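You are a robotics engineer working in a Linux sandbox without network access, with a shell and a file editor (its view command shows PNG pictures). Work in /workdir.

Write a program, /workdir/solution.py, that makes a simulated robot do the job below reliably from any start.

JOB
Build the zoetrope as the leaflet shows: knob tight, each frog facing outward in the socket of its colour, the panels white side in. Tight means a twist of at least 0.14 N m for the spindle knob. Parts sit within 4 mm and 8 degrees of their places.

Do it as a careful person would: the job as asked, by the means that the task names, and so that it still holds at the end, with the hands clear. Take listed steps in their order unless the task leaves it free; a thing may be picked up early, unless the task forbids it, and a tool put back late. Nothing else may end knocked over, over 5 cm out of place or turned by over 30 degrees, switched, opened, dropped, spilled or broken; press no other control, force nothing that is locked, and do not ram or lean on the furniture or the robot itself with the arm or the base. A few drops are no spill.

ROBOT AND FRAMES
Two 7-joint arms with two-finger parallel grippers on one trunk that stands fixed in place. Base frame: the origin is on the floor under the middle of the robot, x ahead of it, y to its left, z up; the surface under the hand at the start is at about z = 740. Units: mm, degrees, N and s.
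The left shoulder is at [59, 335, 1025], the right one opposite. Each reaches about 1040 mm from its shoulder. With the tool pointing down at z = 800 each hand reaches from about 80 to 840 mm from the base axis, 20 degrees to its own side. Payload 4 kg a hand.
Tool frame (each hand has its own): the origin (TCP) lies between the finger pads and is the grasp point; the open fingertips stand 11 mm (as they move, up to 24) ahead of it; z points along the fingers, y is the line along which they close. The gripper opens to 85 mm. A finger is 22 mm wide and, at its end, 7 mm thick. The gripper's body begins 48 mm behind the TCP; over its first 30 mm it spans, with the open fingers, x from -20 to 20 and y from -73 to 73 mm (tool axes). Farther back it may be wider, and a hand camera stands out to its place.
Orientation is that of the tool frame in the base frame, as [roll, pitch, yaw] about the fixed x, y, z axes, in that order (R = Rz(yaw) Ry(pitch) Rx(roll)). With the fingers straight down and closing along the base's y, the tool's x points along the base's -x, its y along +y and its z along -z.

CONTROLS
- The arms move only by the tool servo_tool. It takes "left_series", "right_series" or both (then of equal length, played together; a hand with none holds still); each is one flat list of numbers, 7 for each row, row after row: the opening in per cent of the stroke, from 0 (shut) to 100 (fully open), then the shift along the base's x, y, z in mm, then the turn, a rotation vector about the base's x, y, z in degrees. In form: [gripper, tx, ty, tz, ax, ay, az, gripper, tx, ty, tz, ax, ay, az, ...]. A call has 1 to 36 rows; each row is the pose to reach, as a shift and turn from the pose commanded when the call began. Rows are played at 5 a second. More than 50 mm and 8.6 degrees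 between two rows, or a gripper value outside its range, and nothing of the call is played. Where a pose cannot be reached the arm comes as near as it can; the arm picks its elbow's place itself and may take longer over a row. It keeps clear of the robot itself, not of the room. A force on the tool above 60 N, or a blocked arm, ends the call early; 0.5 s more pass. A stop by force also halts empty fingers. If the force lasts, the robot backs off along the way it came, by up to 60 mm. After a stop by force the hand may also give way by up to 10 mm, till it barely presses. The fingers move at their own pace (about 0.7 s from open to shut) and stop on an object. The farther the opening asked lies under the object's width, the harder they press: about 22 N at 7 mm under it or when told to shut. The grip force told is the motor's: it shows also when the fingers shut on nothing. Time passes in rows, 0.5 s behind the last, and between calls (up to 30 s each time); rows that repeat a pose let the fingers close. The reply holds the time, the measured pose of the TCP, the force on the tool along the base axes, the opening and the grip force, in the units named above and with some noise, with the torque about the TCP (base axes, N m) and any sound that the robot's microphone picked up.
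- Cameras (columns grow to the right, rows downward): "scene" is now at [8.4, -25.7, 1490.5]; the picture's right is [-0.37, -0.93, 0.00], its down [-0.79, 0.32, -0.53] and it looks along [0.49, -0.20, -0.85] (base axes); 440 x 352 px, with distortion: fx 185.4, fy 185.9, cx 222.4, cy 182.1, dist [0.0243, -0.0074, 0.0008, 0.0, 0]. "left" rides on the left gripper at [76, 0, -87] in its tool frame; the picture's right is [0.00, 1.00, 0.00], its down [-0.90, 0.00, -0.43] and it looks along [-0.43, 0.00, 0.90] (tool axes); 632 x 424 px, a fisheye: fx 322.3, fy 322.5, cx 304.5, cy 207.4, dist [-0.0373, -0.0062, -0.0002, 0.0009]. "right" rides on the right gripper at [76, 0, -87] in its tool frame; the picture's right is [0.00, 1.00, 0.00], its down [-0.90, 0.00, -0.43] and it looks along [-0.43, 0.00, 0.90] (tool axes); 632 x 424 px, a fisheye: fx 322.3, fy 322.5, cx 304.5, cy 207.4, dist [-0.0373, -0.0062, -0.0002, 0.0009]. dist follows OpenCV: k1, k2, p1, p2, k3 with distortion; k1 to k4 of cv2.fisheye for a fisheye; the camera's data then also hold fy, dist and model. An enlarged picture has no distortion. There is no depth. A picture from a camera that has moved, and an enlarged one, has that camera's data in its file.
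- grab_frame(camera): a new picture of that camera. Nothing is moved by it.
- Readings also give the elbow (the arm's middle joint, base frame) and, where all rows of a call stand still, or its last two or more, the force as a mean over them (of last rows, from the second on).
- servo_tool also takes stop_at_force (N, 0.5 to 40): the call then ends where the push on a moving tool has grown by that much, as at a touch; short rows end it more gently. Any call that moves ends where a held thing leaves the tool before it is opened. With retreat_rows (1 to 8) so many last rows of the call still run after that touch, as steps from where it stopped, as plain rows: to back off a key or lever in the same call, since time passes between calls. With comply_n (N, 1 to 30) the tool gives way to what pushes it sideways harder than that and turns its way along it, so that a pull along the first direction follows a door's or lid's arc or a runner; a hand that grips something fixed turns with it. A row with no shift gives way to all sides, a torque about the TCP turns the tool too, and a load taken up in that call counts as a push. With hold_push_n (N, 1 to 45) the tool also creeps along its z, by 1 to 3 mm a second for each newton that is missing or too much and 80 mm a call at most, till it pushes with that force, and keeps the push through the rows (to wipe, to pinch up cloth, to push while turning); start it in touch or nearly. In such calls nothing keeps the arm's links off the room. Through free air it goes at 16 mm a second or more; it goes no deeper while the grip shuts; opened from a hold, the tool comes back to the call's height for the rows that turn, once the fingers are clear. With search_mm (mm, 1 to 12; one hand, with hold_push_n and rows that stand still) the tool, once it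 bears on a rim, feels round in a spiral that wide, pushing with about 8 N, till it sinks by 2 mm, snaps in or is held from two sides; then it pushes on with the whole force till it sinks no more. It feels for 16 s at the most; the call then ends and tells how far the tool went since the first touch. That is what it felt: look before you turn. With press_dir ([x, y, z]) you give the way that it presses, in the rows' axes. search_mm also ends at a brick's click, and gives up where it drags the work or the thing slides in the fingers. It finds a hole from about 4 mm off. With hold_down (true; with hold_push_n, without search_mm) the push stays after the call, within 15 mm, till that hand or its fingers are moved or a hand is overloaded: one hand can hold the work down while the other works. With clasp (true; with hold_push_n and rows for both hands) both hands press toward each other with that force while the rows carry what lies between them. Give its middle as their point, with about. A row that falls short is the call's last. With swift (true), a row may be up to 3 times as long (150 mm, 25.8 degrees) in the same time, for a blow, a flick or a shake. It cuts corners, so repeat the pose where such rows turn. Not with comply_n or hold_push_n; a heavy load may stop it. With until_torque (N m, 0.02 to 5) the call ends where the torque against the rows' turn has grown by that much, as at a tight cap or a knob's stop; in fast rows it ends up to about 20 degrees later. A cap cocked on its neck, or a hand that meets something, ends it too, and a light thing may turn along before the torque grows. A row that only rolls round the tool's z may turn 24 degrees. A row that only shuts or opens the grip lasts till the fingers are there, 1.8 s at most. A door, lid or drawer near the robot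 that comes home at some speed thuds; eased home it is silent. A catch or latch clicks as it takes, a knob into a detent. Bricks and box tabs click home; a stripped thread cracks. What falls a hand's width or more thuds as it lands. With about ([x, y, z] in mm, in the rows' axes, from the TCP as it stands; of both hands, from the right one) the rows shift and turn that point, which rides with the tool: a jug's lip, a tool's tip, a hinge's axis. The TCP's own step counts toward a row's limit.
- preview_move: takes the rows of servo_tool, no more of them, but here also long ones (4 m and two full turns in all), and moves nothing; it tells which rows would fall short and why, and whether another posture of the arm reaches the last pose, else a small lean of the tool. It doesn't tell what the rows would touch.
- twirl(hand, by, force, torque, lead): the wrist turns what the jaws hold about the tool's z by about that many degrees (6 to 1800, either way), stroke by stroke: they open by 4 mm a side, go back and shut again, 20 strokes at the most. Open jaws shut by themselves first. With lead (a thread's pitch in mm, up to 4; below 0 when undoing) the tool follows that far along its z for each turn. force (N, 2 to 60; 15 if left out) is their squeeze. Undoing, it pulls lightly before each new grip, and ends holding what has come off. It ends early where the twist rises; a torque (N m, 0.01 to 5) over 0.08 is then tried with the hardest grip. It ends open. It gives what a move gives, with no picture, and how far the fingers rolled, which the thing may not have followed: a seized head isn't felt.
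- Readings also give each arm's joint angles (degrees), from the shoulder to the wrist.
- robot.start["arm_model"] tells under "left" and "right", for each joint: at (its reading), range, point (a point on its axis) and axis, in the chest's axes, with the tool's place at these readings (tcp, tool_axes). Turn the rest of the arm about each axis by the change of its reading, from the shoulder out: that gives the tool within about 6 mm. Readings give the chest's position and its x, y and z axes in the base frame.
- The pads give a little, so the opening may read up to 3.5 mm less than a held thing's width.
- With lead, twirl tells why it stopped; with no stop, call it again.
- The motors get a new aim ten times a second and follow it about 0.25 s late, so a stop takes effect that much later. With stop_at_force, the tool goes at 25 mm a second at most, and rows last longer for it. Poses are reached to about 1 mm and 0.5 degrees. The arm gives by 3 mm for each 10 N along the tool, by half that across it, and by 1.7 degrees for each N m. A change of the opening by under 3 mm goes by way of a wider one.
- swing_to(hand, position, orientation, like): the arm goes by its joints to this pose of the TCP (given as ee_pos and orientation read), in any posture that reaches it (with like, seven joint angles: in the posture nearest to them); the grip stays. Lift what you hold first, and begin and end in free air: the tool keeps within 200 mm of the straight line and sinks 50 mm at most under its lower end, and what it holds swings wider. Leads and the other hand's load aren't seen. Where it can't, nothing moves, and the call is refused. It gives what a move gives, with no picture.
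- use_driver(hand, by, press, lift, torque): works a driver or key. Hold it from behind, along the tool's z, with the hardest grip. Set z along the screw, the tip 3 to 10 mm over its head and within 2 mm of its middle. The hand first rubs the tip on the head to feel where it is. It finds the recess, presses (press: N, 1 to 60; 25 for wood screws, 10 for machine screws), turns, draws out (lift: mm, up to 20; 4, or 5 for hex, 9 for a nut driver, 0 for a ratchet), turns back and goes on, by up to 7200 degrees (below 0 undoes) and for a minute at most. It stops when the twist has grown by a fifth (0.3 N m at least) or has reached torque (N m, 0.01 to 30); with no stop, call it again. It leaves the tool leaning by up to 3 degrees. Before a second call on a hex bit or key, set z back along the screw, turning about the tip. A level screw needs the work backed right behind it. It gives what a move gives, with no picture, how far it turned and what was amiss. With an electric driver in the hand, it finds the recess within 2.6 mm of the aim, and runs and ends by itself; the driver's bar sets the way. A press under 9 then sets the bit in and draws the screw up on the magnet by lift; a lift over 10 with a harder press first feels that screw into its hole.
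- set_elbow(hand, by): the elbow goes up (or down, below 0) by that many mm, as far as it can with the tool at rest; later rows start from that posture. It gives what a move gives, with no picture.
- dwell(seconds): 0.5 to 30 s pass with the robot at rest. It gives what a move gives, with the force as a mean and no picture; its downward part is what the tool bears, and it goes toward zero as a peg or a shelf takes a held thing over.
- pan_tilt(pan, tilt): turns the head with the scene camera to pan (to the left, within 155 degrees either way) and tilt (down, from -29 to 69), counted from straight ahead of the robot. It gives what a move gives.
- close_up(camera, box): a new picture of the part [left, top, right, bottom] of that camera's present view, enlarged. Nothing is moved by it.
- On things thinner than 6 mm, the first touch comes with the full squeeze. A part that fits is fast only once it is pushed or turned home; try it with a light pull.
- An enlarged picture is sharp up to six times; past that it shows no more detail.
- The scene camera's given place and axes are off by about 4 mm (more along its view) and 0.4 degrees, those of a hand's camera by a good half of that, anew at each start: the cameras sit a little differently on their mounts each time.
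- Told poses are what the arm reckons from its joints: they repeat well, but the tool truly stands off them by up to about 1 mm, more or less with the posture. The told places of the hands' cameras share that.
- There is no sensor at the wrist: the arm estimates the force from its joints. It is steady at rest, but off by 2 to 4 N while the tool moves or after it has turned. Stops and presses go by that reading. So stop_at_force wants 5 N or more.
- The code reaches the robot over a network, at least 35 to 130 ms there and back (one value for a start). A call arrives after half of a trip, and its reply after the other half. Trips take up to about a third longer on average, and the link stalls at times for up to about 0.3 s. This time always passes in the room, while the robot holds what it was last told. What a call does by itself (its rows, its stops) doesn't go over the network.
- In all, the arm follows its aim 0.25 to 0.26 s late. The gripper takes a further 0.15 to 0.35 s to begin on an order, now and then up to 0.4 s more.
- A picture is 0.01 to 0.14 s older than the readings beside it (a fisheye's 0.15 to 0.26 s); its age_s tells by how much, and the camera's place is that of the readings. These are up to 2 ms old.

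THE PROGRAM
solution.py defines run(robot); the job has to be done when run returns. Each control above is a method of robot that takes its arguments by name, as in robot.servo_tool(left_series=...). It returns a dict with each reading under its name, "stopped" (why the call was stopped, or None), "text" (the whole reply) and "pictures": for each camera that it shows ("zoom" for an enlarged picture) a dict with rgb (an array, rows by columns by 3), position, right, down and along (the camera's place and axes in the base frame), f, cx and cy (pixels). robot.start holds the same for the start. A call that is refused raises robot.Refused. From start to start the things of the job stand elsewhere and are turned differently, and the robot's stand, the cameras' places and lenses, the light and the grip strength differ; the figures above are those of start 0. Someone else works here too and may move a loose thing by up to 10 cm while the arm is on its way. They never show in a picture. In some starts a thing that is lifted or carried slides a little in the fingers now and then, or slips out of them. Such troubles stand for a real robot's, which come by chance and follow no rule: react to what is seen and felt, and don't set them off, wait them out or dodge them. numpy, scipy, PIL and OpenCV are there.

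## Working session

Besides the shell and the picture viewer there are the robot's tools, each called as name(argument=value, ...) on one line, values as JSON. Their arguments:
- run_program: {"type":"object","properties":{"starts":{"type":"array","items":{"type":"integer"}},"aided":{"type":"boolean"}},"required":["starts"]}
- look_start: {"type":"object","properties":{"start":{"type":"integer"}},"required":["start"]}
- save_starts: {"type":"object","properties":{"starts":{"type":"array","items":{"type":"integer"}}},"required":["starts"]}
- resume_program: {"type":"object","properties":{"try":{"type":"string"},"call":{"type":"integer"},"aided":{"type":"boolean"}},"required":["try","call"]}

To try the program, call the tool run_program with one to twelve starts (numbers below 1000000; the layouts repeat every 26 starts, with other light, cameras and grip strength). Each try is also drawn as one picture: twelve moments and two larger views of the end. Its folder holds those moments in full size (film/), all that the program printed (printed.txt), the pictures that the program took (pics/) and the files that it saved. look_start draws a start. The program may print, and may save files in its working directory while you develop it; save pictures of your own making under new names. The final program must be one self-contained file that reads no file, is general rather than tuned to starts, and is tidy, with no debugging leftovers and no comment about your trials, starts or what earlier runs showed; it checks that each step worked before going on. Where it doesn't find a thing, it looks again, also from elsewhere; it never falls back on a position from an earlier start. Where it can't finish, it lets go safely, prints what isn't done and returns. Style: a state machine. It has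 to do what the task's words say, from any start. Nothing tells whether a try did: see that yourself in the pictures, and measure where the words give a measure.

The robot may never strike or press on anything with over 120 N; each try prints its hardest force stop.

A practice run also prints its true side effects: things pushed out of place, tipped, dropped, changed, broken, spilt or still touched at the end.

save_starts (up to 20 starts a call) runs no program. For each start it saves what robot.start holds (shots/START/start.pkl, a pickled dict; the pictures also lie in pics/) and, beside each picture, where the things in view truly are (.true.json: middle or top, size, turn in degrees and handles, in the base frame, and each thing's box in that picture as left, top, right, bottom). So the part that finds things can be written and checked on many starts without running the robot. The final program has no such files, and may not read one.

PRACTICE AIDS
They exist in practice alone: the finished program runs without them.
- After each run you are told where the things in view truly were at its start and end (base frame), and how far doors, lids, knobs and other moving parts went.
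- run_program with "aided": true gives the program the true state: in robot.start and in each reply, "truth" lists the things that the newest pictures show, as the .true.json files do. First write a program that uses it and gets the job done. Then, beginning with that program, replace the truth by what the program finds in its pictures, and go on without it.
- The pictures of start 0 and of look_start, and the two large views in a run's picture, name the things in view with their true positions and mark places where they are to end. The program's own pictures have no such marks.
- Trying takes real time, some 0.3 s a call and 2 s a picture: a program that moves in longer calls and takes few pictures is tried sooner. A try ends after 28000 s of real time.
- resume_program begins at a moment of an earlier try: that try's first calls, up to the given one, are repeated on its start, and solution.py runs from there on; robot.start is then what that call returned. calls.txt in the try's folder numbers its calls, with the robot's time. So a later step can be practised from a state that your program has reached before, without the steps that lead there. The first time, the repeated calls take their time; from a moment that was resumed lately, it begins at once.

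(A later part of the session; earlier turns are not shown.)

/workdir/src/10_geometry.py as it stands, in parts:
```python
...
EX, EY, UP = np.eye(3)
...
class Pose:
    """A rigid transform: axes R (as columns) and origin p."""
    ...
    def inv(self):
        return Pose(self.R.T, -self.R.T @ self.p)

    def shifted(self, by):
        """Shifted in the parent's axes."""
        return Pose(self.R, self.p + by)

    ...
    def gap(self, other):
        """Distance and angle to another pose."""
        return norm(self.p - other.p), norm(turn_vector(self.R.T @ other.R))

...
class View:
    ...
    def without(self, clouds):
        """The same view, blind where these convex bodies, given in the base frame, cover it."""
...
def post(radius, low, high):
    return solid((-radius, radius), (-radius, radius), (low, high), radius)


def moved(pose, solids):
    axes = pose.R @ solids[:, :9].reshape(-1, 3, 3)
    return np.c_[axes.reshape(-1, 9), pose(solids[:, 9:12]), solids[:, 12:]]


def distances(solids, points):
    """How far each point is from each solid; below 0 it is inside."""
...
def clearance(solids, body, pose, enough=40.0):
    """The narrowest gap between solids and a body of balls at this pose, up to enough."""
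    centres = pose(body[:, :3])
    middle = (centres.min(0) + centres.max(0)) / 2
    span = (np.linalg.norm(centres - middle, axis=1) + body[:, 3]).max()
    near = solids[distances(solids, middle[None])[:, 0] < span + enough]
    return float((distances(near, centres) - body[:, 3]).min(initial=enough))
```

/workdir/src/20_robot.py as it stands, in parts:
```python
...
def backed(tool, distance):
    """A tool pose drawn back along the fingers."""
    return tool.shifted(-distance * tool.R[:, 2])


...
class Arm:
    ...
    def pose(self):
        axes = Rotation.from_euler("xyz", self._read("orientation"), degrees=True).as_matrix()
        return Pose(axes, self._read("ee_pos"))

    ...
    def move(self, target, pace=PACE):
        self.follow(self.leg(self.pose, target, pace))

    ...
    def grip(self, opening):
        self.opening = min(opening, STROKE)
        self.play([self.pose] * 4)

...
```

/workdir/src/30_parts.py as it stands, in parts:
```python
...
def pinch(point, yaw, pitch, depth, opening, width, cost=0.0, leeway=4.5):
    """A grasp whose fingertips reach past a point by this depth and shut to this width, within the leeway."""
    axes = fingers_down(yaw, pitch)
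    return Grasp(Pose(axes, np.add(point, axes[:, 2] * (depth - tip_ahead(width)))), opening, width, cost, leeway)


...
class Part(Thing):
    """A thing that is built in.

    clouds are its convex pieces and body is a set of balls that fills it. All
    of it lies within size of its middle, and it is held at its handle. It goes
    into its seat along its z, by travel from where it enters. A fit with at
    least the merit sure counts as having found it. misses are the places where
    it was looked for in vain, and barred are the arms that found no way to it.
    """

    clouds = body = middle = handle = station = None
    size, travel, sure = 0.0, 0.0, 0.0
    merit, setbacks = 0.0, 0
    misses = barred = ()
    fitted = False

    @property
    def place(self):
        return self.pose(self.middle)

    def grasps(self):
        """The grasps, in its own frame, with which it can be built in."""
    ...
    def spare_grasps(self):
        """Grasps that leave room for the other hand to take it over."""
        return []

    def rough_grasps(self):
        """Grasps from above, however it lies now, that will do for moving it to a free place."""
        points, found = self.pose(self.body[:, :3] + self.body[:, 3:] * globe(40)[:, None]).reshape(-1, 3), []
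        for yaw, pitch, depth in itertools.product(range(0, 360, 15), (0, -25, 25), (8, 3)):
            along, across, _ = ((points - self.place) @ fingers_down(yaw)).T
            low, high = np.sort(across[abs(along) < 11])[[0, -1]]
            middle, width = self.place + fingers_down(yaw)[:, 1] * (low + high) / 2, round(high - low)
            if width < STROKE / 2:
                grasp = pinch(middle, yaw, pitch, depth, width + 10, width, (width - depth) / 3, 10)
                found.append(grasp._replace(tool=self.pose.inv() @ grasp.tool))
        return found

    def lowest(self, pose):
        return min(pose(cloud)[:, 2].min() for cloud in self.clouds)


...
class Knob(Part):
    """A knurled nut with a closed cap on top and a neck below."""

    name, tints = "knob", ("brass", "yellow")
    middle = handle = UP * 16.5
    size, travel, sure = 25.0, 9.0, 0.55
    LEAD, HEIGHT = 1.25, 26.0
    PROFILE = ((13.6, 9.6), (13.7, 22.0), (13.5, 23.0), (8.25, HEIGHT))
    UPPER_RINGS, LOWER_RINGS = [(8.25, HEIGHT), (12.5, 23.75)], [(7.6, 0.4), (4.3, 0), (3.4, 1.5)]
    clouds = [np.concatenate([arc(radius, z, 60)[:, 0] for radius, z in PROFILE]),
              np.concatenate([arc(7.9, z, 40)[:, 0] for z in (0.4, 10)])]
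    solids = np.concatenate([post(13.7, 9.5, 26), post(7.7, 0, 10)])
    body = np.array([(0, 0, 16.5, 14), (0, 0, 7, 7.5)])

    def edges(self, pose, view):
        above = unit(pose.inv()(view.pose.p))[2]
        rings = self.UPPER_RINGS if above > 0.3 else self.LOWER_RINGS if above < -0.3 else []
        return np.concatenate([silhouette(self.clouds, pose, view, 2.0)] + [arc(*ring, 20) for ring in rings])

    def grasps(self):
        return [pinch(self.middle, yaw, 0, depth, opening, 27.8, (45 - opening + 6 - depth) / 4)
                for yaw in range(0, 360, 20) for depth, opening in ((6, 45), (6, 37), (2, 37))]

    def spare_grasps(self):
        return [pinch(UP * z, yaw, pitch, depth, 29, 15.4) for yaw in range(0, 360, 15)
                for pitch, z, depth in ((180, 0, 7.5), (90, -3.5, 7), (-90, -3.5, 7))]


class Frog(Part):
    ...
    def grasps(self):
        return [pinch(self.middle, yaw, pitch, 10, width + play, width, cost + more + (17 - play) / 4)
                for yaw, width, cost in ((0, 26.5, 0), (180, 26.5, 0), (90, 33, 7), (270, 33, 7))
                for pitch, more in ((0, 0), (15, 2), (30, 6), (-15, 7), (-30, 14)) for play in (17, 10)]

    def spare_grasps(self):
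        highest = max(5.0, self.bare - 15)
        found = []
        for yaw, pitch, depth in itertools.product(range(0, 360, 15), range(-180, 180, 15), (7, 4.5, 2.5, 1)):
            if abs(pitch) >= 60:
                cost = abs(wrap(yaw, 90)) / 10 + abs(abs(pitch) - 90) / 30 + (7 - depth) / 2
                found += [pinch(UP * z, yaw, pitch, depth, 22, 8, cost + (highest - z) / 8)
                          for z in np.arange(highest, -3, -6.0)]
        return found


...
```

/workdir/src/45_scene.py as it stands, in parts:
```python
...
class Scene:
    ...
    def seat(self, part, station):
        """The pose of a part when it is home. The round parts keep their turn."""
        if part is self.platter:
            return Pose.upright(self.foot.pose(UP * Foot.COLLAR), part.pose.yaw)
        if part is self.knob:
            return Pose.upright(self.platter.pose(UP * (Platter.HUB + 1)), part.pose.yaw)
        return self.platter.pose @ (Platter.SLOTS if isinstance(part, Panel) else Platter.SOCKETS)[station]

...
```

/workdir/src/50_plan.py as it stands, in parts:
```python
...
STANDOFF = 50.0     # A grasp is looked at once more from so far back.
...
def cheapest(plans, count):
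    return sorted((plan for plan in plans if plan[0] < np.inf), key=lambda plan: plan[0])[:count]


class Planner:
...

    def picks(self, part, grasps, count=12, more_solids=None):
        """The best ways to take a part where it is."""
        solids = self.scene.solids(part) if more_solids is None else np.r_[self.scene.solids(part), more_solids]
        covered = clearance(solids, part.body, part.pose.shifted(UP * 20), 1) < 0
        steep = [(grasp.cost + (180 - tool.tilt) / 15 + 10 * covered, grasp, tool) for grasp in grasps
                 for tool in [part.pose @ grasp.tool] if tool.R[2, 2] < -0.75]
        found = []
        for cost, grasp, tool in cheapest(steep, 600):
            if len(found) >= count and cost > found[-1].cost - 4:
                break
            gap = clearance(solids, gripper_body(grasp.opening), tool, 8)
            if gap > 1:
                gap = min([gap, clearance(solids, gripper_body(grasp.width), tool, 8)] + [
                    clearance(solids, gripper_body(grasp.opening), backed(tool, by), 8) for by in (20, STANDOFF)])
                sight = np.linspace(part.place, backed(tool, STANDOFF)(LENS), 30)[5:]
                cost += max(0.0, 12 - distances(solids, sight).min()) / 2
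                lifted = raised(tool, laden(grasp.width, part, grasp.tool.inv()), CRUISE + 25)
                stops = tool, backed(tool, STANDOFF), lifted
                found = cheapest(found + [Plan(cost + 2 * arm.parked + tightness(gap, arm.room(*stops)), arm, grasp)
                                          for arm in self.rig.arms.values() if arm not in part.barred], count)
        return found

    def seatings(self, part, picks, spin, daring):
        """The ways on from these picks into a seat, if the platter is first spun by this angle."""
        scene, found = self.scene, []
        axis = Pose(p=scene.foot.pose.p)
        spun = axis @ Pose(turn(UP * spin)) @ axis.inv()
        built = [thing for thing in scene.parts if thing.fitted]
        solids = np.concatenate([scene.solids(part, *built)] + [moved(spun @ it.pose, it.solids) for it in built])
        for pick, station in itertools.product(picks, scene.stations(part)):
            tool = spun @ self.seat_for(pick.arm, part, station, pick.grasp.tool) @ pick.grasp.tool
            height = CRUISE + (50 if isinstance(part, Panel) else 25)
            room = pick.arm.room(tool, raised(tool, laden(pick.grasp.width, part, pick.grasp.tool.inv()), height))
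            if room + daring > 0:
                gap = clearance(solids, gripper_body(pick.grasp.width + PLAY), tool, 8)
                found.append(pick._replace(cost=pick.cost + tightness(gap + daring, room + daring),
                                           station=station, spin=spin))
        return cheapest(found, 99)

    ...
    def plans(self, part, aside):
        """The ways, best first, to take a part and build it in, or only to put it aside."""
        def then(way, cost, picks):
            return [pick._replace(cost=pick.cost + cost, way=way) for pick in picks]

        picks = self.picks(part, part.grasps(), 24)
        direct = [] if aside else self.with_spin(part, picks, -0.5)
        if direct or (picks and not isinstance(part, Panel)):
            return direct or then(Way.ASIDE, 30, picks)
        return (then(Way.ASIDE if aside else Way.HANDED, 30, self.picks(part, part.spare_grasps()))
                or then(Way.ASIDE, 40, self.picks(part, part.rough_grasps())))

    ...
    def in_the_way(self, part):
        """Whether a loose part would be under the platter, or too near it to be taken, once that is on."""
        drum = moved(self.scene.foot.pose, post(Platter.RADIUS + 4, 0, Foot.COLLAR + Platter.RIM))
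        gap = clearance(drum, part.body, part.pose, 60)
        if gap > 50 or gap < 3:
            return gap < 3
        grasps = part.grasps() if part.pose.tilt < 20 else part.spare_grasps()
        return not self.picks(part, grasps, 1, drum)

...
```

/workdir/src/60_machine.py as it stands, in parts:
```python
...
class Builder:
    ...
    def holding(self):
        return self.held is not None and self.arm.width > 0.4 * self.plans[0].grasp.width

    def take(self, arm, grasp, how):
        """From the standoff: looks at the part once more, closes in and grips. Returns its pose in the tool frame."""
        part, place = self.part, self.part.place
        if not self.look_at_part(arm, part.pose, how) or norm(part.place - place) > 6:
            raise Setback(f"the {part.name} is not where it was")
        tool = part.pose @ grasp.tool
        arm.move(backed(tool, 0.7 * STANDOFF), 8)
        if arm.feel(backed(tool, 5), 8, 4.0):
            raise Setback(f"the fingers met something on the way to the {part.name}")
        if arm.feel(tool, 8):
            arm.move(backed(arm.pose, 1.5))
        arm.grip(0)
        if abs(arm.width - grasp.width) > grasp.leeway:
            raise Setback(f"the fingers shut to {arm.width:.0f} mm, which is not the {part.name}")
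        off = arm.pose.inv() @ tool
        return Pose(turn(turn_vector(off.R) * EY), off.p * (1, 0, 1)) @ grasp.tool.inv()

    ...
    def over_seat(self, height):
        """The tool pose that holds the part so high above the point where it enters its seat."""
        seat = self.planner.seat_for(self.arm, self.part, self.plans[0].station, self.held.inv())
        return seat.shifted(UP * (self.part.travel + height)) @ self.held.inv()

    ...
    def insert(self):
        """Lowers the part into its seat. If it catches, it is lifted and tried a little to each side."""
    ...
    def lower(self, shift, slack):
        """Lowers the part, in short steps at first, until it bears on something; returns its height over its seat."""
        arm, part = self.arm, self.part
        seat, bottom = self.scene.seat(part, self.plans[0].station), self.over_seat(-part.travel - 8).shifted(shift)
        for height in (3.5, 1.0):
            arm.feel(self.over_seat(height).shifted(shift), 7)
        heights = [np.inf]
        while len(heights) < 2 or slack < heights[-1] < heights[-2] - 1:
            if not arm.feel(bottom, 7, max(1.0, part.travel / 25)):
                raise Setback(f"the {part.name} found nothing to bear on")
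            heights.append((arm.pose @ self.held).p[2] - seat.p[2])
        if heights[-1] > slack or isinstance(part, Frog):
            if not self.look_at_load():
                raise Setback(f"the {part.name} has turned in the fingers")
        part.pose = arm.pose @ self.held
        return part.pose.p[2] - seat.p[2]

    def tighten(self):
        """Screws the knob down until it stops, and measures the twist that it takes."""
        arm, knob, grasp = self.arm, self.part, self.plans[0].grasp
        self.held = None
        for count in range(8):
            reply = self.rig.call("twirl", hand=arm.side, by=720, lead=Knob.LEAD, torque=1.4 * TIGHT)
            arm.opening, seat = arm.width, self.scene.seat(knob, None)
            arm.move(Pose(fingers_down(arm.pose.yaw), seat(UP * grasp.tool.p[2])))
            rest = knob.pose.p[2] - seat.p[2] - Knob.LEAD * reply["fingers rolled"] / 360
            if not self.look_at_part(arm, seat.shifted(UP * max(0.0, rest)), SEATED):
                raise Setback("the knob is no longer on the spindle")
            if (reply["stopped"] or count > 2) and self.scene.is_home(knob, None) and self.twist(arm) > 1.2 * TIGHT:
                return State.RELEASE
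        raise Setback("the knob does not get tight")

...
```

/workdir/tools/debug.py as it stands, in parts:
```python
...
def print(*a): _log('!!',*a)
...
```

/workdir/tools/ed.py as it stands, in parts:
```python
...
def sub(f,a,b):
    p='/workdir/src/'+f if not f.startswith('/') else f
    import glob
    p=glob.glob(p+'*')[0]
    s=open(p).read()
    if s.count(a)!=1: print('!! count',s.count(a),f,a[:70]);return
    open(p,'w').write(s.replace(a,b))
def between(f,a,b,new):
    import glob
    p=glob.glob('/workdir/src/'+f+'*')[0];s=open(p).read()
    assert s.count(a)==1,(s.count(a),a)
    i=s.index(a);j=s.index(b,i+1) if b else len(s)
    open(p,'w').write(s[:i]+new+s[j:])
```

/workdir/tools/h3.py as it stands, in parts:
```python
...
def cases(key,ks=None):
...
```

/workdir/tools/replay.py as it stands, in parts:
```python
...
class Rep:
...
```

```bash
cd /workdir/tools; ls; cat exp.sh final.sh ed.py debug.py st.sh tq.sh; cat rerun.py h3.py; ls /workdir /workdir/*/ | head -120
```

```text
base.py
c1.py
c2.py
c3.py
cal8.pkl
cal8f.pkl
collect.py
debug.py
ed.py
exp.sh
f1.py
final.sh
fit1.py
fit2.py
fit3.py
fit4.py
fit5.py
fit6.py
fit7.py
g1.py
g2.py
h1.py
h2.py
h3.py
k1.py
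k2.py
k3.py
k4.py
k5.py
k6.py
k7.py
kin.py
lib.py
mont.py
moves.py
p1.py
p2.py
pics.py
replay.py
rerun.py
s1.py
s2.py
s3.py
slides.py
st.sh
t1.py
t2.py
tq.sh
tr.sh
truth.py
v1.py
w1.py
w2.py
w3.py
w4.py
w5.py
x.py
#!/bin/bash
# builds solution.py from src + tracing + the experiment on stdin
cd /workdir; (for f in src/*.py; do cat $f; echo; echo; done; cat tools/debug.py; cat) > solution.py; python3 -m py_compile solution.py
#!/bin/bash
cd /workdir; python3 - <<'P'
import glob
open('solution.py','w').write('\n\n\n'.join(open(f).read().strip('\n') for f in sorted(glob.glob('src/*.py')))+'\n')
P
python3 -m py_compile solution.py; wc -l solution.py
import sys
def sub(f,a,b):
    p='/workdir/src/'+f if not f.startswith('/') else f
    import glob
    p=glob.glob(p+'*')[0]
    s=open(p).read()
    if s.count(a)!=1: print('!! count',s.count(a),f,a[:70]);return
    open(p,'w').write(s.replace(a,b))
def between(f,a,b,new):
    import glob
    p=glob.glob('/workdir/src/'+f+'*')[0];s=open(p).read()
    assert s.count(a)==1,(s.count(a),a)
    i=s.index(a);j=s.index(b,i+1) if b else len(s)
    open(p,'w').write(s[:i]+new+s[j:])

# ---- development-only tracing, left out of the final build
import time as _time, pickle as _pickle, os as _os, traceback as _tb, builtins as _bi
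np.set_printoptions(precision=1,suppress=True,linewidth=200)
_LOG=None;MISREADINGS=()
def _log(*a):
    if _LOG: _bi.print(*a,file=_LOG,flush=True)
    else: _bi.print(*a)
def print(*a): _log('!!',*a)
def _pp(p): return 'None' if p is None else '[%.1f %.1f %.1f] y%.1f t%.1f'%(*p.p,p.yaw,p.tilt)
class _Trace:
    def __init__(s,robot):
        s._r=robot;s.start=dict(robot.start);s.Refused=robot.Refused;s.n=0;s.t0=_time.time();s.rec=[];s.t=0
        if 'arm_model' not in s.start: s.start['arm_model']=_ARM
        s.start.setdefault('pictures',{});s.start.pop('truth',None)
        s.rec.append(('start',{},s.strip(s.start)))
    def strip(s,r): return {**r,'pictures':{c:{k:v for k,v in p.items() if k!='rgb'} for c,p in r.get('pictures',{}).items()}}
    def __getattr__(s,name):
        f=getattr(s._r,name)
        def g(**k):
            s.n+=1
            try: r=f(**k)
            except s.Refused as e:
                s.rec.append((name,k,str(e)));_log(f"  #{s.n} {name} REFUSED {e}");raise
            x=s.strip(r)
            if name not in('close_up','grab_frame'): x.pop('truth',None)
            s.rec.append((name,k,x));r.pop('truth',None);s.t=r.get('time',s.t)
            if name in('close_up','grab_frame'): _log(f"  #{s.n} pic {k.get('camera')}");return r
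            if name=='dwell': return r
            if name=='preview_move':
                if 'short' in r['text']: _log(f"  #{s.n} preview {r['text'][:200]}")
                return r
            h=k.get('hand') or ('left' if 'left_series' in k else 'right')
            ex={a:(b[:90] if isinstance(b,str) else b) for a,b in r.items() if not a.startswith(('left_','right_','chest','head','stopped in')) and 'joints allow' not in a and a not in('text','truth','pictures','time') and b is not None}
            op={a:b for a,b in k.items() if not a.endswith('series') and a not in('hand','position','like','orientation','press_dir')}
            _log(f"  #{s.n} t{r['time']} {name[:5]} {h[0]} {r[h+'_ee_pos']} {r[h+'_orientation']} F{r[h+'_contact_force']} T{r[h+'_torque'][2]} w{r[h+'_grip_width']} q{[int(v) for v in r[h+'_joint angles']]} {op or ''} {ex or ''}".replace(', ',','))
            return r
        return g
def _spy(name):
    f=globals()[name]
    def g(*a,**k):
        r=f(*a,**k)
        if name=='refit':
            pose,fr=a[1:3];axes=fr.R;_log('    refit m%.2f d%s r%s'%(r.merit,((r.pose@pose.inv())(fr.p)-fr.p)@axes,turn_vector(r.pose.R@pose.R.T)@axes),'tip',(r.pose.p-pose.p)@axes)
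        else: _log('    %s m%.2f %s'%(name,r.merit,_pp(r.pose)))
        return r
    globals()[name]=g
for _n in('refit','mount_error'): _spy(_n)
def _P(p): return None if p is None else (p.R.tolist(),p.p.tolist())
def _U(p): return None if p is None else Pose(*p)
def _snap(b):
    plain=lambda o:{k:(v.item() if isinstance(v,np.generic) else v) for k,v in vars(o).items() if isinstance(v,(int,float,bool,np.generic,type(None))) and k not in('pose','part','held')}
    return dict(things={t.name:(_P(t.pose),plain(t)) for t in b.scene.things},me=plain(b),part=b.part and b.part.name,arm=b.arm.side,held=_P(b.held),
      plans=[(float(p.cost),p.arm.side,(_P(p.grasp.tool),)+tuple(float(v) for v in p.grasp[1:]),p.station,float(p.spin),p.way.name) for p in b.plans[:12]],
      cams={c.name:_P(c.error) for c in [b.rig.head]+[a.camera for a in b.arms]},open={a.side:float(a.opening) for a in b.arms},
      casts={c.name:c.cast.tolist() for c in [b.rig.head]+[a.camera for a in b.arms]},racked={p.name:_P(p.rack_pose) for p in b.scene.panels})
def _restore(b,s):
    for t in b.scene.things:
        p,d=s['things'][t.name];t.pose=_U(p);vars(t).update(d)
        if t.name==s['part']: b.part=t
    vars(b).update(s['me']);b.arm=b.rig.arms[s['arm']];b.held=_U(s['held'])
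    b.plans=[Plan(c,b.rig.arms[a],Grasp(_U(g[0]),*(g[1:]+(4.5,))[:4]),Way[d] if isinstance(d,str) else Way.DIRECT,st,sp) for c,a,g,st,sp,d in s['plans']]
    for c in [b.rig.head]+[a.camera for a in b.arms]: c.error=_U(s['cams'][c.name])
    for a in b.arms: a.opening=s['open'][a.side]
    for c in [b.rig.head]+[a.camera for a in b.arms]: c.cast=np.array(s.get('casts',{}).get(c.name,(1.11,1,.87)))
    for p,sl in zip(b.scene.panels,Rack.SLOTS): p.rack_pose=b.scene.rack.pose and b.scene.rack.pose@sl
class _Builder(Builder):
    snaps=[];events=[];stop=None
    def step(b,state):
        tr=b.rig.robot;b.snaps.append((state.name,tr.n,_snap(b)))
        _log(f"== {len(b.snaps)-1} {state.name} {b.part.name if b.part else ''} {b.arm.side} t{tr.t} w{_time.time()-tr.t0:.0f}",_pp(b.part.pose)+' m%.2f'%b.part.merit if b.part else '',
             'c%.1f st%s spin%s'%(b.plans[0].cost,b.plans[0].station,b.plans[0].spin) if b.plans and state.name in('PICK','SPIN','INSERT') else '')
        if b.stop and b.stop(state): return State.DONE
        try: n=super().step(state)
        except Exception: _log(_tb.format_exc());b.events.append('CRASH '+state.name);return State.DONE
        if n is State.RECOVER: b.events.append(state.name[:4].lower()+':'+(b.part.name.replace(' frog','').replace('anel ','') if b.part else ''))
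        if tr.t>_TMAX: b.events.append('TIMEOUT');return State.DONE
        return n
    def look_at_platter(b,arm):
        o=b.scene.platter.pose;super().look_at_platter(arm);n=b.scene.platter.pose;_log('    platter',_pp(n),'d',n.p-o.p,'%.1f'%wrap(n.yaw-o.yaw))
    def measure_foot(b,arm):
        super().measure_foot(arm);_log('    foot',_pp(b.scene.foot.pose))
    def twist(b,arm):
        r=super().twist(arm);_log('    twist %.2f grip %s'%(r,max(x[2].get(arm.side+'_finger_force',0) for x in b.rig.robot.rec[-30:] if isinstance(x[2],dict))));return r
_TMAX=2400;_RESUME=None;_STOP=None
def run(robot):
    global _LOG
    _LOG=open('trace.txt','w');tr=_Trace(robot);b=_Builder(tr)
    if _STOP: b.stop=lambda st:_STOP(b,st)
    try:
        if _RESUME:
            _restore(b,_RESUME[2]);st=State[_RESUME[0]]
            while st is not State.DONE: st=b.step(st)
        else: b.run()
    finally: _pickle.dump(dict(rec=tr.rec,snaps=b.snaps,events=b.events),open('rec.pkl','wb'))
    _bi.print(sum(p.fitted for p in b.scene.parts),'fitted',' '.join(b.events)[:300])
_ARM={'left': {'at': [-7.93, 28.61, -38.62, 84.0, 18.15, 73.77, 147.64], 'range': [[-175.0, 175.0], [-126.0, 126.0], [-175.0, 175.0], [2.0, 145.0], [-175.0, 175.0], [-117.0, 117.0], [-175.0, 175.0]], 'point': [[60.0, 330.0, -128.4], [59.3, 335.3, 0.0], [158.2, 355.5, 184.7], [255.2, 364.0, 371.3], [421.4, 251.5, 314.8], [507.2, 196.9, 285.1], [507.0, 196.9, 117.6]], 'axis': [[0.0, 0.0, -1.0], [-0.138, 0.9904, 0.0], [0.4743, 0.0661, 0.8779], [0.4349, 0.8494, -0.2989], [0.8108, -0.5138, -0.2804], [0.5353, 0.8447, 0.0001], [-0.0007, 0.0006, -1.0]], 'slides': [False, False, False, False, False, False, False], 'tcp': [506.9, 197.0, -24.4], 'tool_axes': [[-1.0, 0.0, 0.0007], [0.0, 1.0, 0.0006], [-0.0007, 0.0006, -1.0]]}, 'right':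 {'at': [-25.84, 32.58, -65.46, 83.33, 29.63, 82.77, 140.15], 'range': [[-175.0, 175.0], [-126.0, 126.0], [-175.0, 175.0], [2.0, 145.0], [-175.0, 175.0], [-117.0, 117.0], [-175.0, 175.0]], 'point': [[60.0, -330.0, -128.4], [57.7, -334.8, 0.0], [156.9, -390.0, 177.3], [255.6, -434.8, 357.7], [411.3, -298.1, 334.9], [492.1, -230.7, 321.7], [492.2, -230.5, 154.2]], 'axis': [[0.0, 0.0, 1.0], [0.4358, 0.9, 0.0], [-0.4847, 0.2347, -0.8426], [-0.5088, 0.7079, 0.4899], [-0.7629, -0.6344, 0.1243], [-0.6395, 0.7688, -0.0009], [-0.0018, -0.0004, 1.0]], 'slides': [False, False, False, False, False, False, False], 'tcp': [492.5, -230.5, 12.2], 'tool_axes': [[-1.0, 0.0017, -0.0018], [0.0017, 1.0, 0.0004], [0.0018, 0.0004, -1.0]]}}
#!/bin/bash
# st.sh RUN START [FROM TO]: states, setbacks and fits only
W=${W:-125} /workdir/tools/tr.sh $1 $2 ${3:-0} ${4:-9999} | grep -v '^  #' | grep -v 'CHOOSE\|RECOVER\| PLAN ' | sed -E 's/ w[0-9]+ / /; s/ frog//; s/ +/ /g'
#!/bin/bash
# tq.sh RUN START FROM TO : compact trace
W=${W:-175} /workdir/tools/tr.sh $1 $2 $3 ${4:-$3} | sed -E "s/\{'stop_at_force': ([0-9]+)\}/f\1/; s/\{'stopped': 'stopped in/STOP/; s/ servo / /; s/ frog//; s/ q\[[^]]*\]//; s/ T-?[0-9.]+//; s/ +/ /g" | grep -v ' pic '
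"""rerun.py RUN STARTS(comma) STATES(comma) PARTREGEX : replays states offline and prints old and new merits"""
from replay import *
from replay import _pp
import re,lib,io
from multiprocessing import Pool
run=int(sys.argv[1])
def one(start):
    R=Rep(run,start);out=[];old=re.split(r'(?m)^== ',open(R.dir+'/trace.txt').read())[1:]
    for k,(name,n,sn) in enumerate(R.snaps[:-1]):
        if name in sys.argv[3].split(',') and re.search(sys.argv[4],sn['part'] or ''):
            lib._LOG=io.StringIO();b,r=R.step(k);t=lib._LOG.getvalue();f=lambda t:' '.join(re.findall(r'refit m(\S+)',t))
            nx=R.snaps[k+1][2]['things'].get(sn['part'])
            out.append('%d/%d %s %s | %s -> %s'%(start,k,name[:4],(sn['part'] or '').replace(' frog',''),f(old[k]),f(t) if not os.environ.get('D') else ' '.join(re.findall(r'refit (.*) tip',t)))+(' | m%.2f -> %.2f %s'%(nx[1].get('merit',0),b.part.merit,_pp(b.part.pose)) if name=='LOCATE' else ''))
    return out
for o in Pool(2).imap(one,map(int,sys.argv[2].split(','))): print('\n'.join(o))
"""collects the platter measurements of a run"""
from replay import *
from replay import _pp
import lib,io
lib._LOG=io.StringIO()
def cases(key,ks=None):
    R=Rep(*key);out=[];real=Scene.measure_platter
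    def mp(self,views,screens):
        built=[part.pose(cloud) for part in self.parts[1:] if part.fitted for cloud in part.clouds];before=self.platter.pose
        real(self,views,screens);t=[t for t in R.rec[R.n][2].get('truth',[]) if 'platter' in t['name']]
        out.append(dict(key=key,k=k,name=name,views=views,screens=screens,built=built,before=before,after=self.platter.pose,truth=t and t[0],scene=self,n=sum(p.fitted for p in self.parts)))
    Scene.measure_platter=mp
    for k,(name,n,sn) in enumerate(R.snaps[:-1]):
        if (k in ks if ks else name=='CARRY' and 'panel' in sn['part']): R.step(k)
    Scene.measure_platter=real
    return out
if __name__=='__main__':
    C=cases((22,24),[170]);ims=[]
    for c in C:
        p=c['scene'].platter;p.pose=c['after'];ims.append(overlay(c['views'][0].without(c['screens']+c['built']),[p],.6));print(_pp(c['before']),_pp(c['after']),c['truth'])
    sheet('a',ims,2,1.2,['a','b'])
/workdir:
__pycache__
backup
pics
runs
shots
solution.py
src
start0
tools

/workdir/__pycache__/:
solution.cpython-313.pyc

/workdir/backup/:
src_016
src_019
src_020
src_021

/workdir/pics/:
a.png
b.png
m_a.png

/workdir/runs/:
002_start1
004_start1
005_start1
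006_start8
007_start8
008_start0
008_start1
008_start5
008_start9
009_start8
010_start8
011_start8
012_start8
013_start8
014_start27
014_start30
014_start31
014_start36
014_start38
014_start40
014_start41
014_start42
014_start44
014_start46
014_start49
014_start50
015_start16
016_start34
016_start8
017_start8
018_start8
019_start0
019_start1
019_start16
019_start20
019_start3
019_start5
020_start0
020_start1
020_start15
020_start16
020_start20
020_start24
020_start4
020_start5
021_start1
021_start16
021_start18
021_start23
021_start24
021_start4
021_start5
022_start1
022_start10
022_start12
022_start16
022_start18
022_start20
022_start23
022_start24
022_start4
022_start5

/workdir/shots/:
0
1
10
11
12
13
14
15
16
17
18
19
2
20
21
22
23
24
25
3
4
5
6
7
8
9

/workdir/src/:
00_head.py
```

```bash
cd /workdir/tools; cat replay.py lib.py | head -120; cat h2.py slides.py; df -h /workdir | tail -1
```

```text
"""replay.py RUN START SNAP : reruns one state offline on the recorded replies"""
from lib import *
import lib
exec(compile(open('/workdir/tools/debug.py').read(),'debug','exec'),lib.__dict__)
from lib import *
from lib import _restore,_snap,_pp,_Builder
Arm.follow_real=Arm.follow
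def _follow(a,rows,again=True):
    r=a.rig.robot
    while r.n+1<len(r.rec) and r.rec[r.n+1][0] in("servo_tool","preview_move") and "stop_at_force" not in r.rec[r.n+1][1]:
        r.n+=1
        if r.rec[r.n][0]=="servo_tool": a.rig.reading.update(r.rec[r.n][2])
Arm.follow=_follow;Arm.can_follow=lambda *a:True
def _grip(a,o): a.opening=min(o,STROKE);_follow(a,[])
Arm.grip=_grip
class End(Exception): pass
class Rep:
    class Refused(Exception): pass
    def __init__(s,run,start):
        s.key=(run,start);s.dir='/workdir/runs/%03d_start%d'%(run,start);D=pickle.load(open(s.dir+'/rec.pkl','rb'));s.rec,s.snaps,s.events=D['rec'],D['snaps'],D['events'];s.n=0;s.start=s.full(0);s.t=0;s.t0=0;s.views=[]
    def full(s,n):
        r=dict(s.rec[n][2]);r['pictures']={c:{**p,'rgb':np.array(Image.open('%s/pics/%03d_%s.png'%(s.dir,s.picno(n),c)).convert('RGB'))} for c,p in r['pictures'].items() if n==0 or s.rec[n][0] in('close_up','grab_frame')};return r
    def picno(s,n):
        if n==0: return 0
        if not hasattr(s,'map'):
            s.map={}
            for c in('zoom','left','right','scene'):
                fs=sorted(int(os.path.basename(f).split('_')[0]) for f in glob.glob(s.dir+'/pics/*_%s.png'%c));fs=[f for f in fs if f]
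                s.map.update(zip([i for i,x in enumerate(s.rec) if i and isinstance(x[2],dict) and c in x[2]['pictures']],fs))
        return s.map[n]
    def __getattr__(s,name):
        if name.startswith('_') or name=='map': raise AttributeError
        def g(**k):
            if name=='swing_to' and s.rec[s.n+1][0]!=name: return {}
            if name=='preview_move' and (s.n+1>=len(s.rec) or s.rec[s.n+1][0]!=name): return dict(text='ok')
            while s.n+1<len(s.rec) and s.rec[s.n+1][0]!=name and s.rec[s.n+1][0]=='preview_move': s.n+=1
            if s.n+1>=len(s.rec) or s.rec[s.n+1][0]!=name: raise End(name)
            s.n+=1
            if isinstance(s.rec[s.n][2],str): raise s.Refused(s.rec[s.n][2])
            return s.full(s.n)
        return g
    def at(s,k):
        s.n=0;b=Builder(s);name,n,sn=s.snaps[k];_restore(b,sn);s.n=n
        if 'casts' not in sn:
            for a in b.arms: a.camera.cast=pickle.load(open('/tmp/cast.pkl','rb')).get(s.key+(a.side,),a.camera.cast)
        for x in s.rec[1:n+1]:
            if x[0] not in('close_up','grab_frame','preview_move') and isinstance(x[2],dict): b.rig.reading.update(x[2])
        h=[i for i in range(1,n+1) if s.rec[i][0]=='grab_frame' and s.rec[i][1]['camera']=='scene']
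        if h: b.rig.head.lens=View(s.full(h[-1])['pictures']['scene'])
        s.views=[]
        for c in [b.rig.head]+[a.camera for a in b.arms]:
            def z(p,c=c): v=Camera.zoom(c,p);s.views.append(v);return v
            c.zoom=z
        return b,State[name]
    def step(s,k):
        b,st=s.at(k)
        try: r=b.step(st)
        except End as e: r='end at '+str(e)
        return b,r
def overlay(v,things,r=.8):
    im=v.rgb.copy()
    if v.blind is not None: im[cv2.morphologyEx(v.blind,cv2.MORPH_GRADIENT,np.ones((2,2),np.uint8))>0]=(255,0,255)
    for t in things:
        if t.pose:
            e=t.pose(t.edges(t.pose,v)[:,0]);draw(v,e[v.shows(v.project(e))],im,r=r)
    return im
from builtins import print
if __name__=='__main__':
    R=Rep(int(sys.argv[1]),int(sys.argv[2]));ims=[];lb=[]
    for k in sys.argv[3:]:
        b,r=R.step(int(k));print(k,R.snaps[int(k)][0],'->',r,_pp(b.part.pose) if b.part else '')
        for v in R.views[-6:]: ims.append(overlay(v,[b.part,b.scene.platter] if b.part else b.scene.things));lb.append(k+' '+R.snaps[int(k)][0])
    if ims: sheet('a',ims,3,.8,lb)
import glob,json,sys,os,pickle,time
for _f in sorted(glob.glob('/workdir/src/*.py')): exec(compile(open(_f).read(),_f,'exec'))
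from PIL import Image
np.set_printoptions(precision=2,suppress=True,linewidth=170)
def loadpic(f):
    d=json.load(open(f[:-4]+'.json'));d['rgb']=np.array(Image.open(f).convert('RGB'));return d
def rundir(n): return glob.glob('/workdir/runs/%03d_*'%n)[0]
def zooms(n): return sorted(glob.glob(rundir(n)+'/pics/*zoom.png'),key=lambda f:int(os.path.basename(f).split('_')[0]))
def draw(view,pts,im=None,col=(0,255,0),r=1):
    im=view.rgb.copy() if im is None else im
    for u in view.project(np.asarray(pts).reshape(-1,3)):
        if np.abs(u).max()<5000: cv2.circle(im,tuple(int(v) for v in np.round(u*16)),int(16*r),col,-1,cv2.LINE_AA,4)
    return im
def sheet(out,ims,cols=3,scale=1.0,labels=None):
    ims=[cv2.resize(i if i.ndim==3 else np.dstack([i]*3),None,fx=scale,fy=scale,interpolation=cv2.INTER_AREA if scale<1 else cv2.INTER_CUBIC) for i in ims]
    h=max(i.shape[0] for i in ims);w=max(i.shape[1] for i in ims);cols=min(cols,len(ims))
    W=np.zeros((h*((len(ims)+cols-1)//cols),w*cols,3),np.uint8)
    for k,i in enumerate(ims):
        W[h*(k//cols):h*(k//cols)+i.shape[0],w*(k%cols):w*(k%cols)+i.shape[1]]=i
        cv2.putText(W,str(labels[k] if labels else k),(w*(k%cols)+3,h*(k//cols)+13),0,0.45,(255,255,0),1,cv2.LINE_AA)
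    Image.fromarray(W).save('/workdir/pics/'+out+'.png')
def dataset(n=14):
    for d in sorted(glob.glob('/workdir/runs/%03d_*'%n)):
        Z=sorted(glob.glob(d+'/pics/*zoom.png'));D=pickle.load(open(d+'/data.pkl','rb'));D['dir']=d;D['start']=int(d.split('start')[1]);D['Z']=Z
        D['view']=lambda i,D=D:View(loadpic(D['Z'][i]),Pose(*D['cal'][D['log'][i][1]][:2]) if D['log'][i][1]!='scene' else Pose())
        yield D
HT={43:0,53:1,65:2,75:3,79:4,72:5,60:6,48:7}
def allviews(): return pickle.load(open('/tmp/views.pkl','rb'))
def V(d): return View({**d['pic'],'rgb':np.array(Image.open(d['file']).convert('RGB'))},Pose(*d['err']))
def TOOL(d): return Pose(Rotation.from_euler('xyz',d['tool'][0],degrees=True).as_matrix(),d['tool'][1])
import pickle,numpy as np
np.set_printoptions(precision=2,suppress=True,linewidth=200)
D=pickle.load(open('/tmp/h1.pkl','rb'))
def pick(c,w,margin,stop):
    sc=c[:,2]+w*(c[:,3]-0.6);b=None
    for i in range(len(c)):
        if b is None or sc[i]>sc[b]+margin: b=i
        if sc[b]>stop: break
    return b
print('share of first', np.percentile([c[0,3] for *_,c in D],[2,10,50,90]),np.percentile([c[0,2] for *_,c in D],[2,10,50,90]))
for w in (0,.2,.4,.7,1.):
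  for margin,stop in((.03,.92),(.06,.92),(.03,2)):
    e=np.array([c[pick(c,w,margin,stop),4:] for *_,c in D]);print(w,margin,stop,'z>2.5:',(abs(e[:,2])>2.5).sum(),'x>1.8',(abs(e[:,0])>1.8).sum(),'tilt>2.5',(abs(e[:,3])>2.5).sum(),e.std(0))
n=0
for key,k,name,part,c in D:
    a,b=pick(c,0,.03,.92),pick(c,.4,.03,.92)
    if max(abs(c[a,6]),abs(c[b,6]),abs(c[b,7]))>2.5 and n<30: n+=1;print(key,k,name,part,c[a],c[b] if a!=b else '')
"""slides.py RUN: truth of the held part in the tool frame, per hold"""
from replay import *
import re
def holds(R):
    rd=dict(R.rec[0][2]);sn={};cur=None;out=[]
    for k,(name,n,s) in enumerate(R.snaps): sn[n+1]=(k,name,s)
    last={};st=None
    for i,x in enumerate(R.rec):
        if i in sn: st=sn[i]
        if i==0 or not isinstance(x[2],dict): continue
        r=x[2]
        if x[0] not in('close_up','grab_frame','preview_move'):
            rd.update(r)
            if r.get('stopped') and 'left the tool' in r['stopped']: out.append(('DROP',st[0],st[1],st[2]['part'],rd['time'],rd[st[2]['arm']+'_ee_pos'],r.get('sound')))
        if x[0]=='close_up' and r.get('truth') and st[1] in('PICK','CARRY','SET_ASIDE','HAND_OVER') and st[2]['part']!='knob':
            a=x[1]['camera']
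            if a=='scene': continue
            T=Pose(Rotation.from_euler('xyz',rd[a+'_orientation'],degrees=True).as_matrix(),rd[a+'_ee_pos'])
            kind=st[2]['part'].split()[0 if 'frog' not in st[2]['part'] else 1]
            c=[t for t in r['truth'] if kind in t['name']]
            if not c or not st[2]['held']: continue
            t=min(c,key=lambda t:norm(T.inv()(t['centre'])-(0,0,54*(kind=='panel'))))
            H=T@Pose(*st[2]['held']);exp=H(UP*t['size'][2]/2)
            out.append(('H',st[0],st[1],st[2]['part'],rd['time'],(t['centre']-exp)@T.R,t['tilt'],round(H.tilt),t['size']))
    return out
if __name__=='__main__':
  for d in sorted(glob.glob('/workdir/runs/%03d_*'%int(sys.argv[1]))):
    s=int(d.split('start')[1]);seen=set();n=0
    for o in holds(Rep(int(sys.argv[1]),s)):
        if o[0]=='DROP': print(s,*o);continue
        if o[1] in seen: continue
        if norm(o[5])>3 or abs(o[6]-o[7])>2: print(s,*o);seen.add(o[1])
/dev/vda        252G  4.7G   77G   6% /
```

```bash
cd /workdir/tools; cat > /tmp/e1.py <<'E'
import sys; sys.path.insert(0,'/workdir/tools')
from ed import *
# 1 limited travel
sub('60',"""        arm.grip(0)
        if abs(arm.width - grasp.width) > grasp.leeway:""","""        arm.grip(max(0.0, grasp.width - grasp.leeway - 3.5))
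        if abs(arm.width - grasp.width) > grasp.leeway:""")
sub('60',"self.arm.width > 0.4 * self.plans[0].grasp.width","self.arm.width > self.arm.opening + 1.5")
# 2 deeper grips
sub('30',"""        return [pinch(self.middle, yaw, pitch, 10, width + play, width, cost + more + (17 - play) / 4)
                for yaw, width, cost in ((0, 26.5, 0), (180, 26.5, 0), (90, 33, 7), (270, 33, 7))
                for pitch, more in ((0, 0), (15, 2), (30, 6), (-15, 7), (-30, 14)) for play in (17, 10)]""",
"""        return [pinch(self.middle, yaw, pitch, depth, width + play, width, cost + more + (39 - play - depth) / 4)
                for yaw, width, cost in ((0, 26.5, 0), (180, 26.5, 0), (90, 33, 7), (270, 33, 7))
                for pitch, more in ((0, 0), (15, 2), (30, 6), (-15, 7), (-30, 14))
                for play, depth in itertools.product((17, 10), (22, 16, 10))]""")
sub('30',"""(45 - opening + 6 - depth) / 4)
                for yaw in range(0, 360, 20) for depth, opening in ((6, 45), (6, 37), (2, 37))]""",
"""(45 - opening) / 4 + 11 - depth)
                for yaw in range(0, 360, 20) for depth, opening in ((11, 45), (11, 37), (6, 45), (6, 37), (2, 37))]""")
sub('30',"(0, -25, 25), (8, 3)):","(0, -25, 25), (12, 8, 3)):")
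sub('30',"width + 10, width, (width - depth) / 3, 10)","width + 10, width, width / 3 - depth / 2 + 6, 10)")
sub('30',"solids = np.concatenate([post(13.7, 9.5, 26), post(7.7, 0, 10)])","solids = np.concatenate([post(7.7, 0, 10), post(13.7, 9.5, 26)])")
sub('30',"""    LEAD, HEIGHT = 1.25, 26.0
""","""    LEAD, HEIGHT = 1.25, 26.0
    TWIST_GRASP = pinch(middle, 0, 0, 6, 37, 27.8)
""")
sub('60',"""        arm, knob, grasp = self.arm, self.part, self.plans[0].grasp
""","""        arm, knob = self.arm, self.part
""")
sub('60',"seat(UP * grasp.tool.p[2])","seat(Knob.TWIST_GRASP.tool.p)")
# 3 spare grasps
sub('30',"highest = max(5.0, self.bare - 15)","highest = self.bare - 14")
sub('30',"np.arange(highest, -3, -6.0)","np.arange(highest, -5, -4.0)[:4]")
sub('30',"""    the merit sure counts as having found it. misses are the places where
    it was looked for in vain, and barred are the arms that found no way to it.""","""X""") if 0 else None
sub('30',"""it was looked for in vain, and barred are the arms that found no way to it.""","""it was looked for in vain, fumbles the grasps that failed, and barred the
    arms that found no way to it.""")
sub('30',"misses = barred = ()","misses = fumbles = barred = ()")
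sub('30','''"""Grasps that leave room for the other hand to take it over."""''','''"""Grasps on the first of its solids, which leave room for the other hand to take it over."""''')
between('50',"    def picks(self","        found = []\n        for cost, grasp, tool in cheapest(steep",'''    def picks(self, part, grasps, count=12, more_solids=()):
        """The best ways to take a part where it is."""
        others = self.scene.solids(part)
        solids = np.array([*others, *more_solids])
        covered = clearance(others, part.body, part.pose.shifted(UP * 20), 1) < 0
        steep = [(grasp.cost + (180 - tool.tilt) / 15 + 10 * covered + 5 * part.fumbled(grasp), grasp, tool)
                 for grasp in grasps for tool in [part.pose @ grasp.tool] if tool.R[2, 2] < -0.75]
''')
sub('50',"12 - distances(solids, sight).min()","12 - distances(others, sight).min()")
sub('50',"""    def seatings(self""","""    def spare_picks(self, part, count=12, more_solids=()):
        return self.picks(part, part.spare_grasps(), count, [*moved(part.pose, part.solids[1:]), *more_solids])

    def seatings(self""")
sub('50',"self.picks(part, part.spare_grasps()))","self.spare_picks(part))")
sub('50',"""        grasps = part.grasps() if part.pose.tilt < 20 else part.spare_grasps()
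        return not self.picks(part, grasps, 1, drum)""","""        if part.pose.tilt > 20:
            return not self.spare_picks(part, 1, drum)
        return not self.picks(part, part.grasps(), 1, drum)""")
sub('30',"""    def lowest(self, pose):""","""    def fumbled(self, grasp):
        \"\"\"How often a grasp like this one has failed.\"\"\"
        return sum(np.less(grasp.tool.gap(failed.tool), (3, 20)).all() for failed in self.fumbles)

    def lowest(self, pose):""")
sub('60',"""        tool = part.pose @ grasp.tool
        arm.move(backed(tool, 0.7 * STANDOFF), 8)""","""        tool = part.pose @ grasp.tool
        part.fumbles += (grasp,)
        arm.move(backed(tool, 0.7 * STANDOFF), 8)""")
sub('60',"""        off = arm.pose.inv() @ tool
""","""        part.fumbles, off = (), arm.pose.inv() @ tool
""")
# 5
sub('60',"self.over_seat(-part.travel - 8)","self.over_seat(-part.travel - 13)")
E
python3 /tmp/e1.py; cat h1.py; cat > h4.py <<'E'
from h3 import *
from multiprocessing import Pool
def one(key):
    out=[]
    for c in cases(key):
        v=c['views'][0];v=v.without(c['screens']+c['built'])
        R=Rep(*key);ref=[Pose(*sn['things']['platter'][0]) for nm,n,sn in R.snaps if nm=='INSERT' and sn['part']=='knob'][0]
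        full=c['views'][0].without(c['screens'])
        for w in (v,full): w.smooth=None;w.__dict__.pop('tints',None)
        sc=c['scene']
        out.append(dict(key=key,k=c['k'],view=vars(v)|dict(pose=vars(v.pose),told=None),blind0=full.blind,before=vars(c['before']),after=vars(c['after']),ref=vars(ref),truth=c['truth'],n=c['n'],fitted=[(p.name,p.station) for p in sc.parts if p.fitted]))
    pickle.dump(out,open('/tmp/h4_%d_%d.pkl'%key,'wb'));return len(out)
print(Pool(2).map(one,[(22,s) for s in (1,10,12,18,20,24)]))
E
time python3 h4.py
```

```text
"""candidates of in-hand frog fits with truth"""
from replay import *
import lib,io,re,time
from multiprocessing import Pool
def one(key):
    R=Rep(*key);out=[];lib._LOG=io.StringIO()
    def remeasure(self,views,part,pose,axes,how):
        r=real(self,views,part,pose,axes,how)
        if how is IN_HAND:
            T=[t for t in R.rec[R.n][2].get('truth',[]) if 'frog' in t['name']]
            t=min(T,key=lambda t:norm(t['centre']-pose(UP*t['size'][2]/2)),default=None)
            if t and norm(t['centre']-pose(UP*t['size'][2]/2))<15:
                vs=self.unobstructed(views,part,pose);S=self.sightings(vs,part,pose(part.middle));frame=Pose(axes,pose(part.handle));c=[]
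                for start in [s for s in how.starts if abs(s[4]) in(0,6) and s[2]<12]:
                    there=frame.nudged(start);f=refine_frog(S,there@frame.inv()@pose,(5,3,2),how.prior,there)
                    _,sh=fit_pose([s.view for s in S],functools.partial(part.edges,lookalikes=S[0].lookalikes),f.pose,(0.8,),how.prior,there)
                    pts=f.pose(np.concatenate(part.clouds));L=np.concatenate(part.clouds);mid=f.pose((L.min(0)+L.max(0))/2)
                    c.append((start[2],start[4],f.merit,sh,*((mid-t['centre'])@axes),f.pose.tilt-t['tilt']))
                out.append((key,k,name,part.name,np.array(c)))
        return r
    real=Scene.remeasure;Scene.remeasure=remeasure
    for k,(name,n,sn) in enumerate(R.snaps[:-1]):
        if name in('INSERT','CARRY') and 'frog' in (sn['part'] or ''): R.step(k)
    Scene.remeasure=real
    return out
if __name__=='__main__':
    t=time.time();D=sum(Pool(2).map(one,[(22,s) for s in (20,24,18,12,4,5)],1),[]);pickle.dump(D,open('/tmp/h1.pkl','wb'));print(len(D),time.time()-t)multiprocessing.pool.RemoteTraceback: 
"""
Traceback (most recent call last):
  File "/workdir/tools/h4.py", line 5, in one
    for c in cases(key):
             ~~~~~^^^^^
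  File "/workdir/tools/h3.py", line 14, in cases
    if (k in ks if ks else name=='CARRY' and 'panel' in sn['part']): R.step(k)
                                                                     ~~~~~~^^^
  File "/workdir/tools/replay.py", line 57, in step
    try: r=b.step(st)
           ~~~~~~^^^^
  File "/workdir/src/60_machine.py", line 59, in step
    return getattr(self, state.name.lower())()
           ~~~~~~~~~~~~~~~~~~~~~~~~~~~~~~~~~^^
  File "/workdir/src/60_machine.py", line 422, in carry
    self.go(arm, [[self.over_seat(CRUISE - seat.p[2] - part.travel).shifted(beside), self.over_seat(-part.travel)]])
    ~~~~~~~^^^^^^^^^^^^^^^^^^^^^^^^^^^^^^^^^^^^^^^^^^^^^^^^^^^^^^^^^^^^^^^^^^^^^^^^^^^^^^^^^^^^^^^^^^^^^^^^^^^^^^^^^
  File "/workdir/src/60_machine.py", line 80, in go
    return self.go(arm, courses)
           ~~~~~~~^^^^^^^^^^^^^^
  File "/workdir/src/60_machine.py", line 80, in go
    return self.go(arm, courses)
           ~~~~~~~^^^^^^^^^^^^^^
  File "/workdir/src/60_machine.py", line 80, in go
    return self.go(arm, courses)
           ~~~~~~~^^^^^^^^^^^^^^
  File "/workdir/src/60_machine.py", line 79, in go
    self.park(arm)
    ~~~~~~~~~^^^^^
  File "/workdir/src/60_machine.py", line 83, in park
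    if not arm.parked:
           ^^^^^^^^^^
  File "/workdir/src/20_robot.py", line 225, in parked
    return self.pose.gap(self.park)[0] < 10
           ~~~~~~~~~~~~~^^^^^^^^^^^
  File "/workdir/src/10_geometry.py", line 77, in gap
    return norm(self.p - other.p), norm(turn_vector(self.R.T @ other.R))
                                        ~~~~~~~~~~~^^^^^^^^^^^^^^^^^^^^
  File "/workdir/src/10_geometry.py", line 40, in turn_vector
    return Rotation.from_matrix(matrix).as_rotvec(degrees=True)
           ~~~~~~~~~~~~~~~~~~~~^^^^^^^^
  File "scipy/spatial/transform/_rotation.pyx", line 1151, in scipy.spatial.transform._rotation.Rotation.from_matrix
RecursionError: maximum recursion depth exceeded
"""

The above exception was the direct cause of the following exception:

Traceback (most recent call last):
  File "/workdir/tools/h4.py", line 13, in <module>
    print(Pool(2).map(one,[(22,s) for s in (1,10,12,18,20,24)]))
          ~~~~~~~~~~~^^^^^^^^^^^^^^^^^^^^^^^^^^^^^^^^^^^^^^^^^^
RecursionError: maximum recursion depth exceeded

real	2m29.389s
user	3m23.919s
sys	0m1.169s
```

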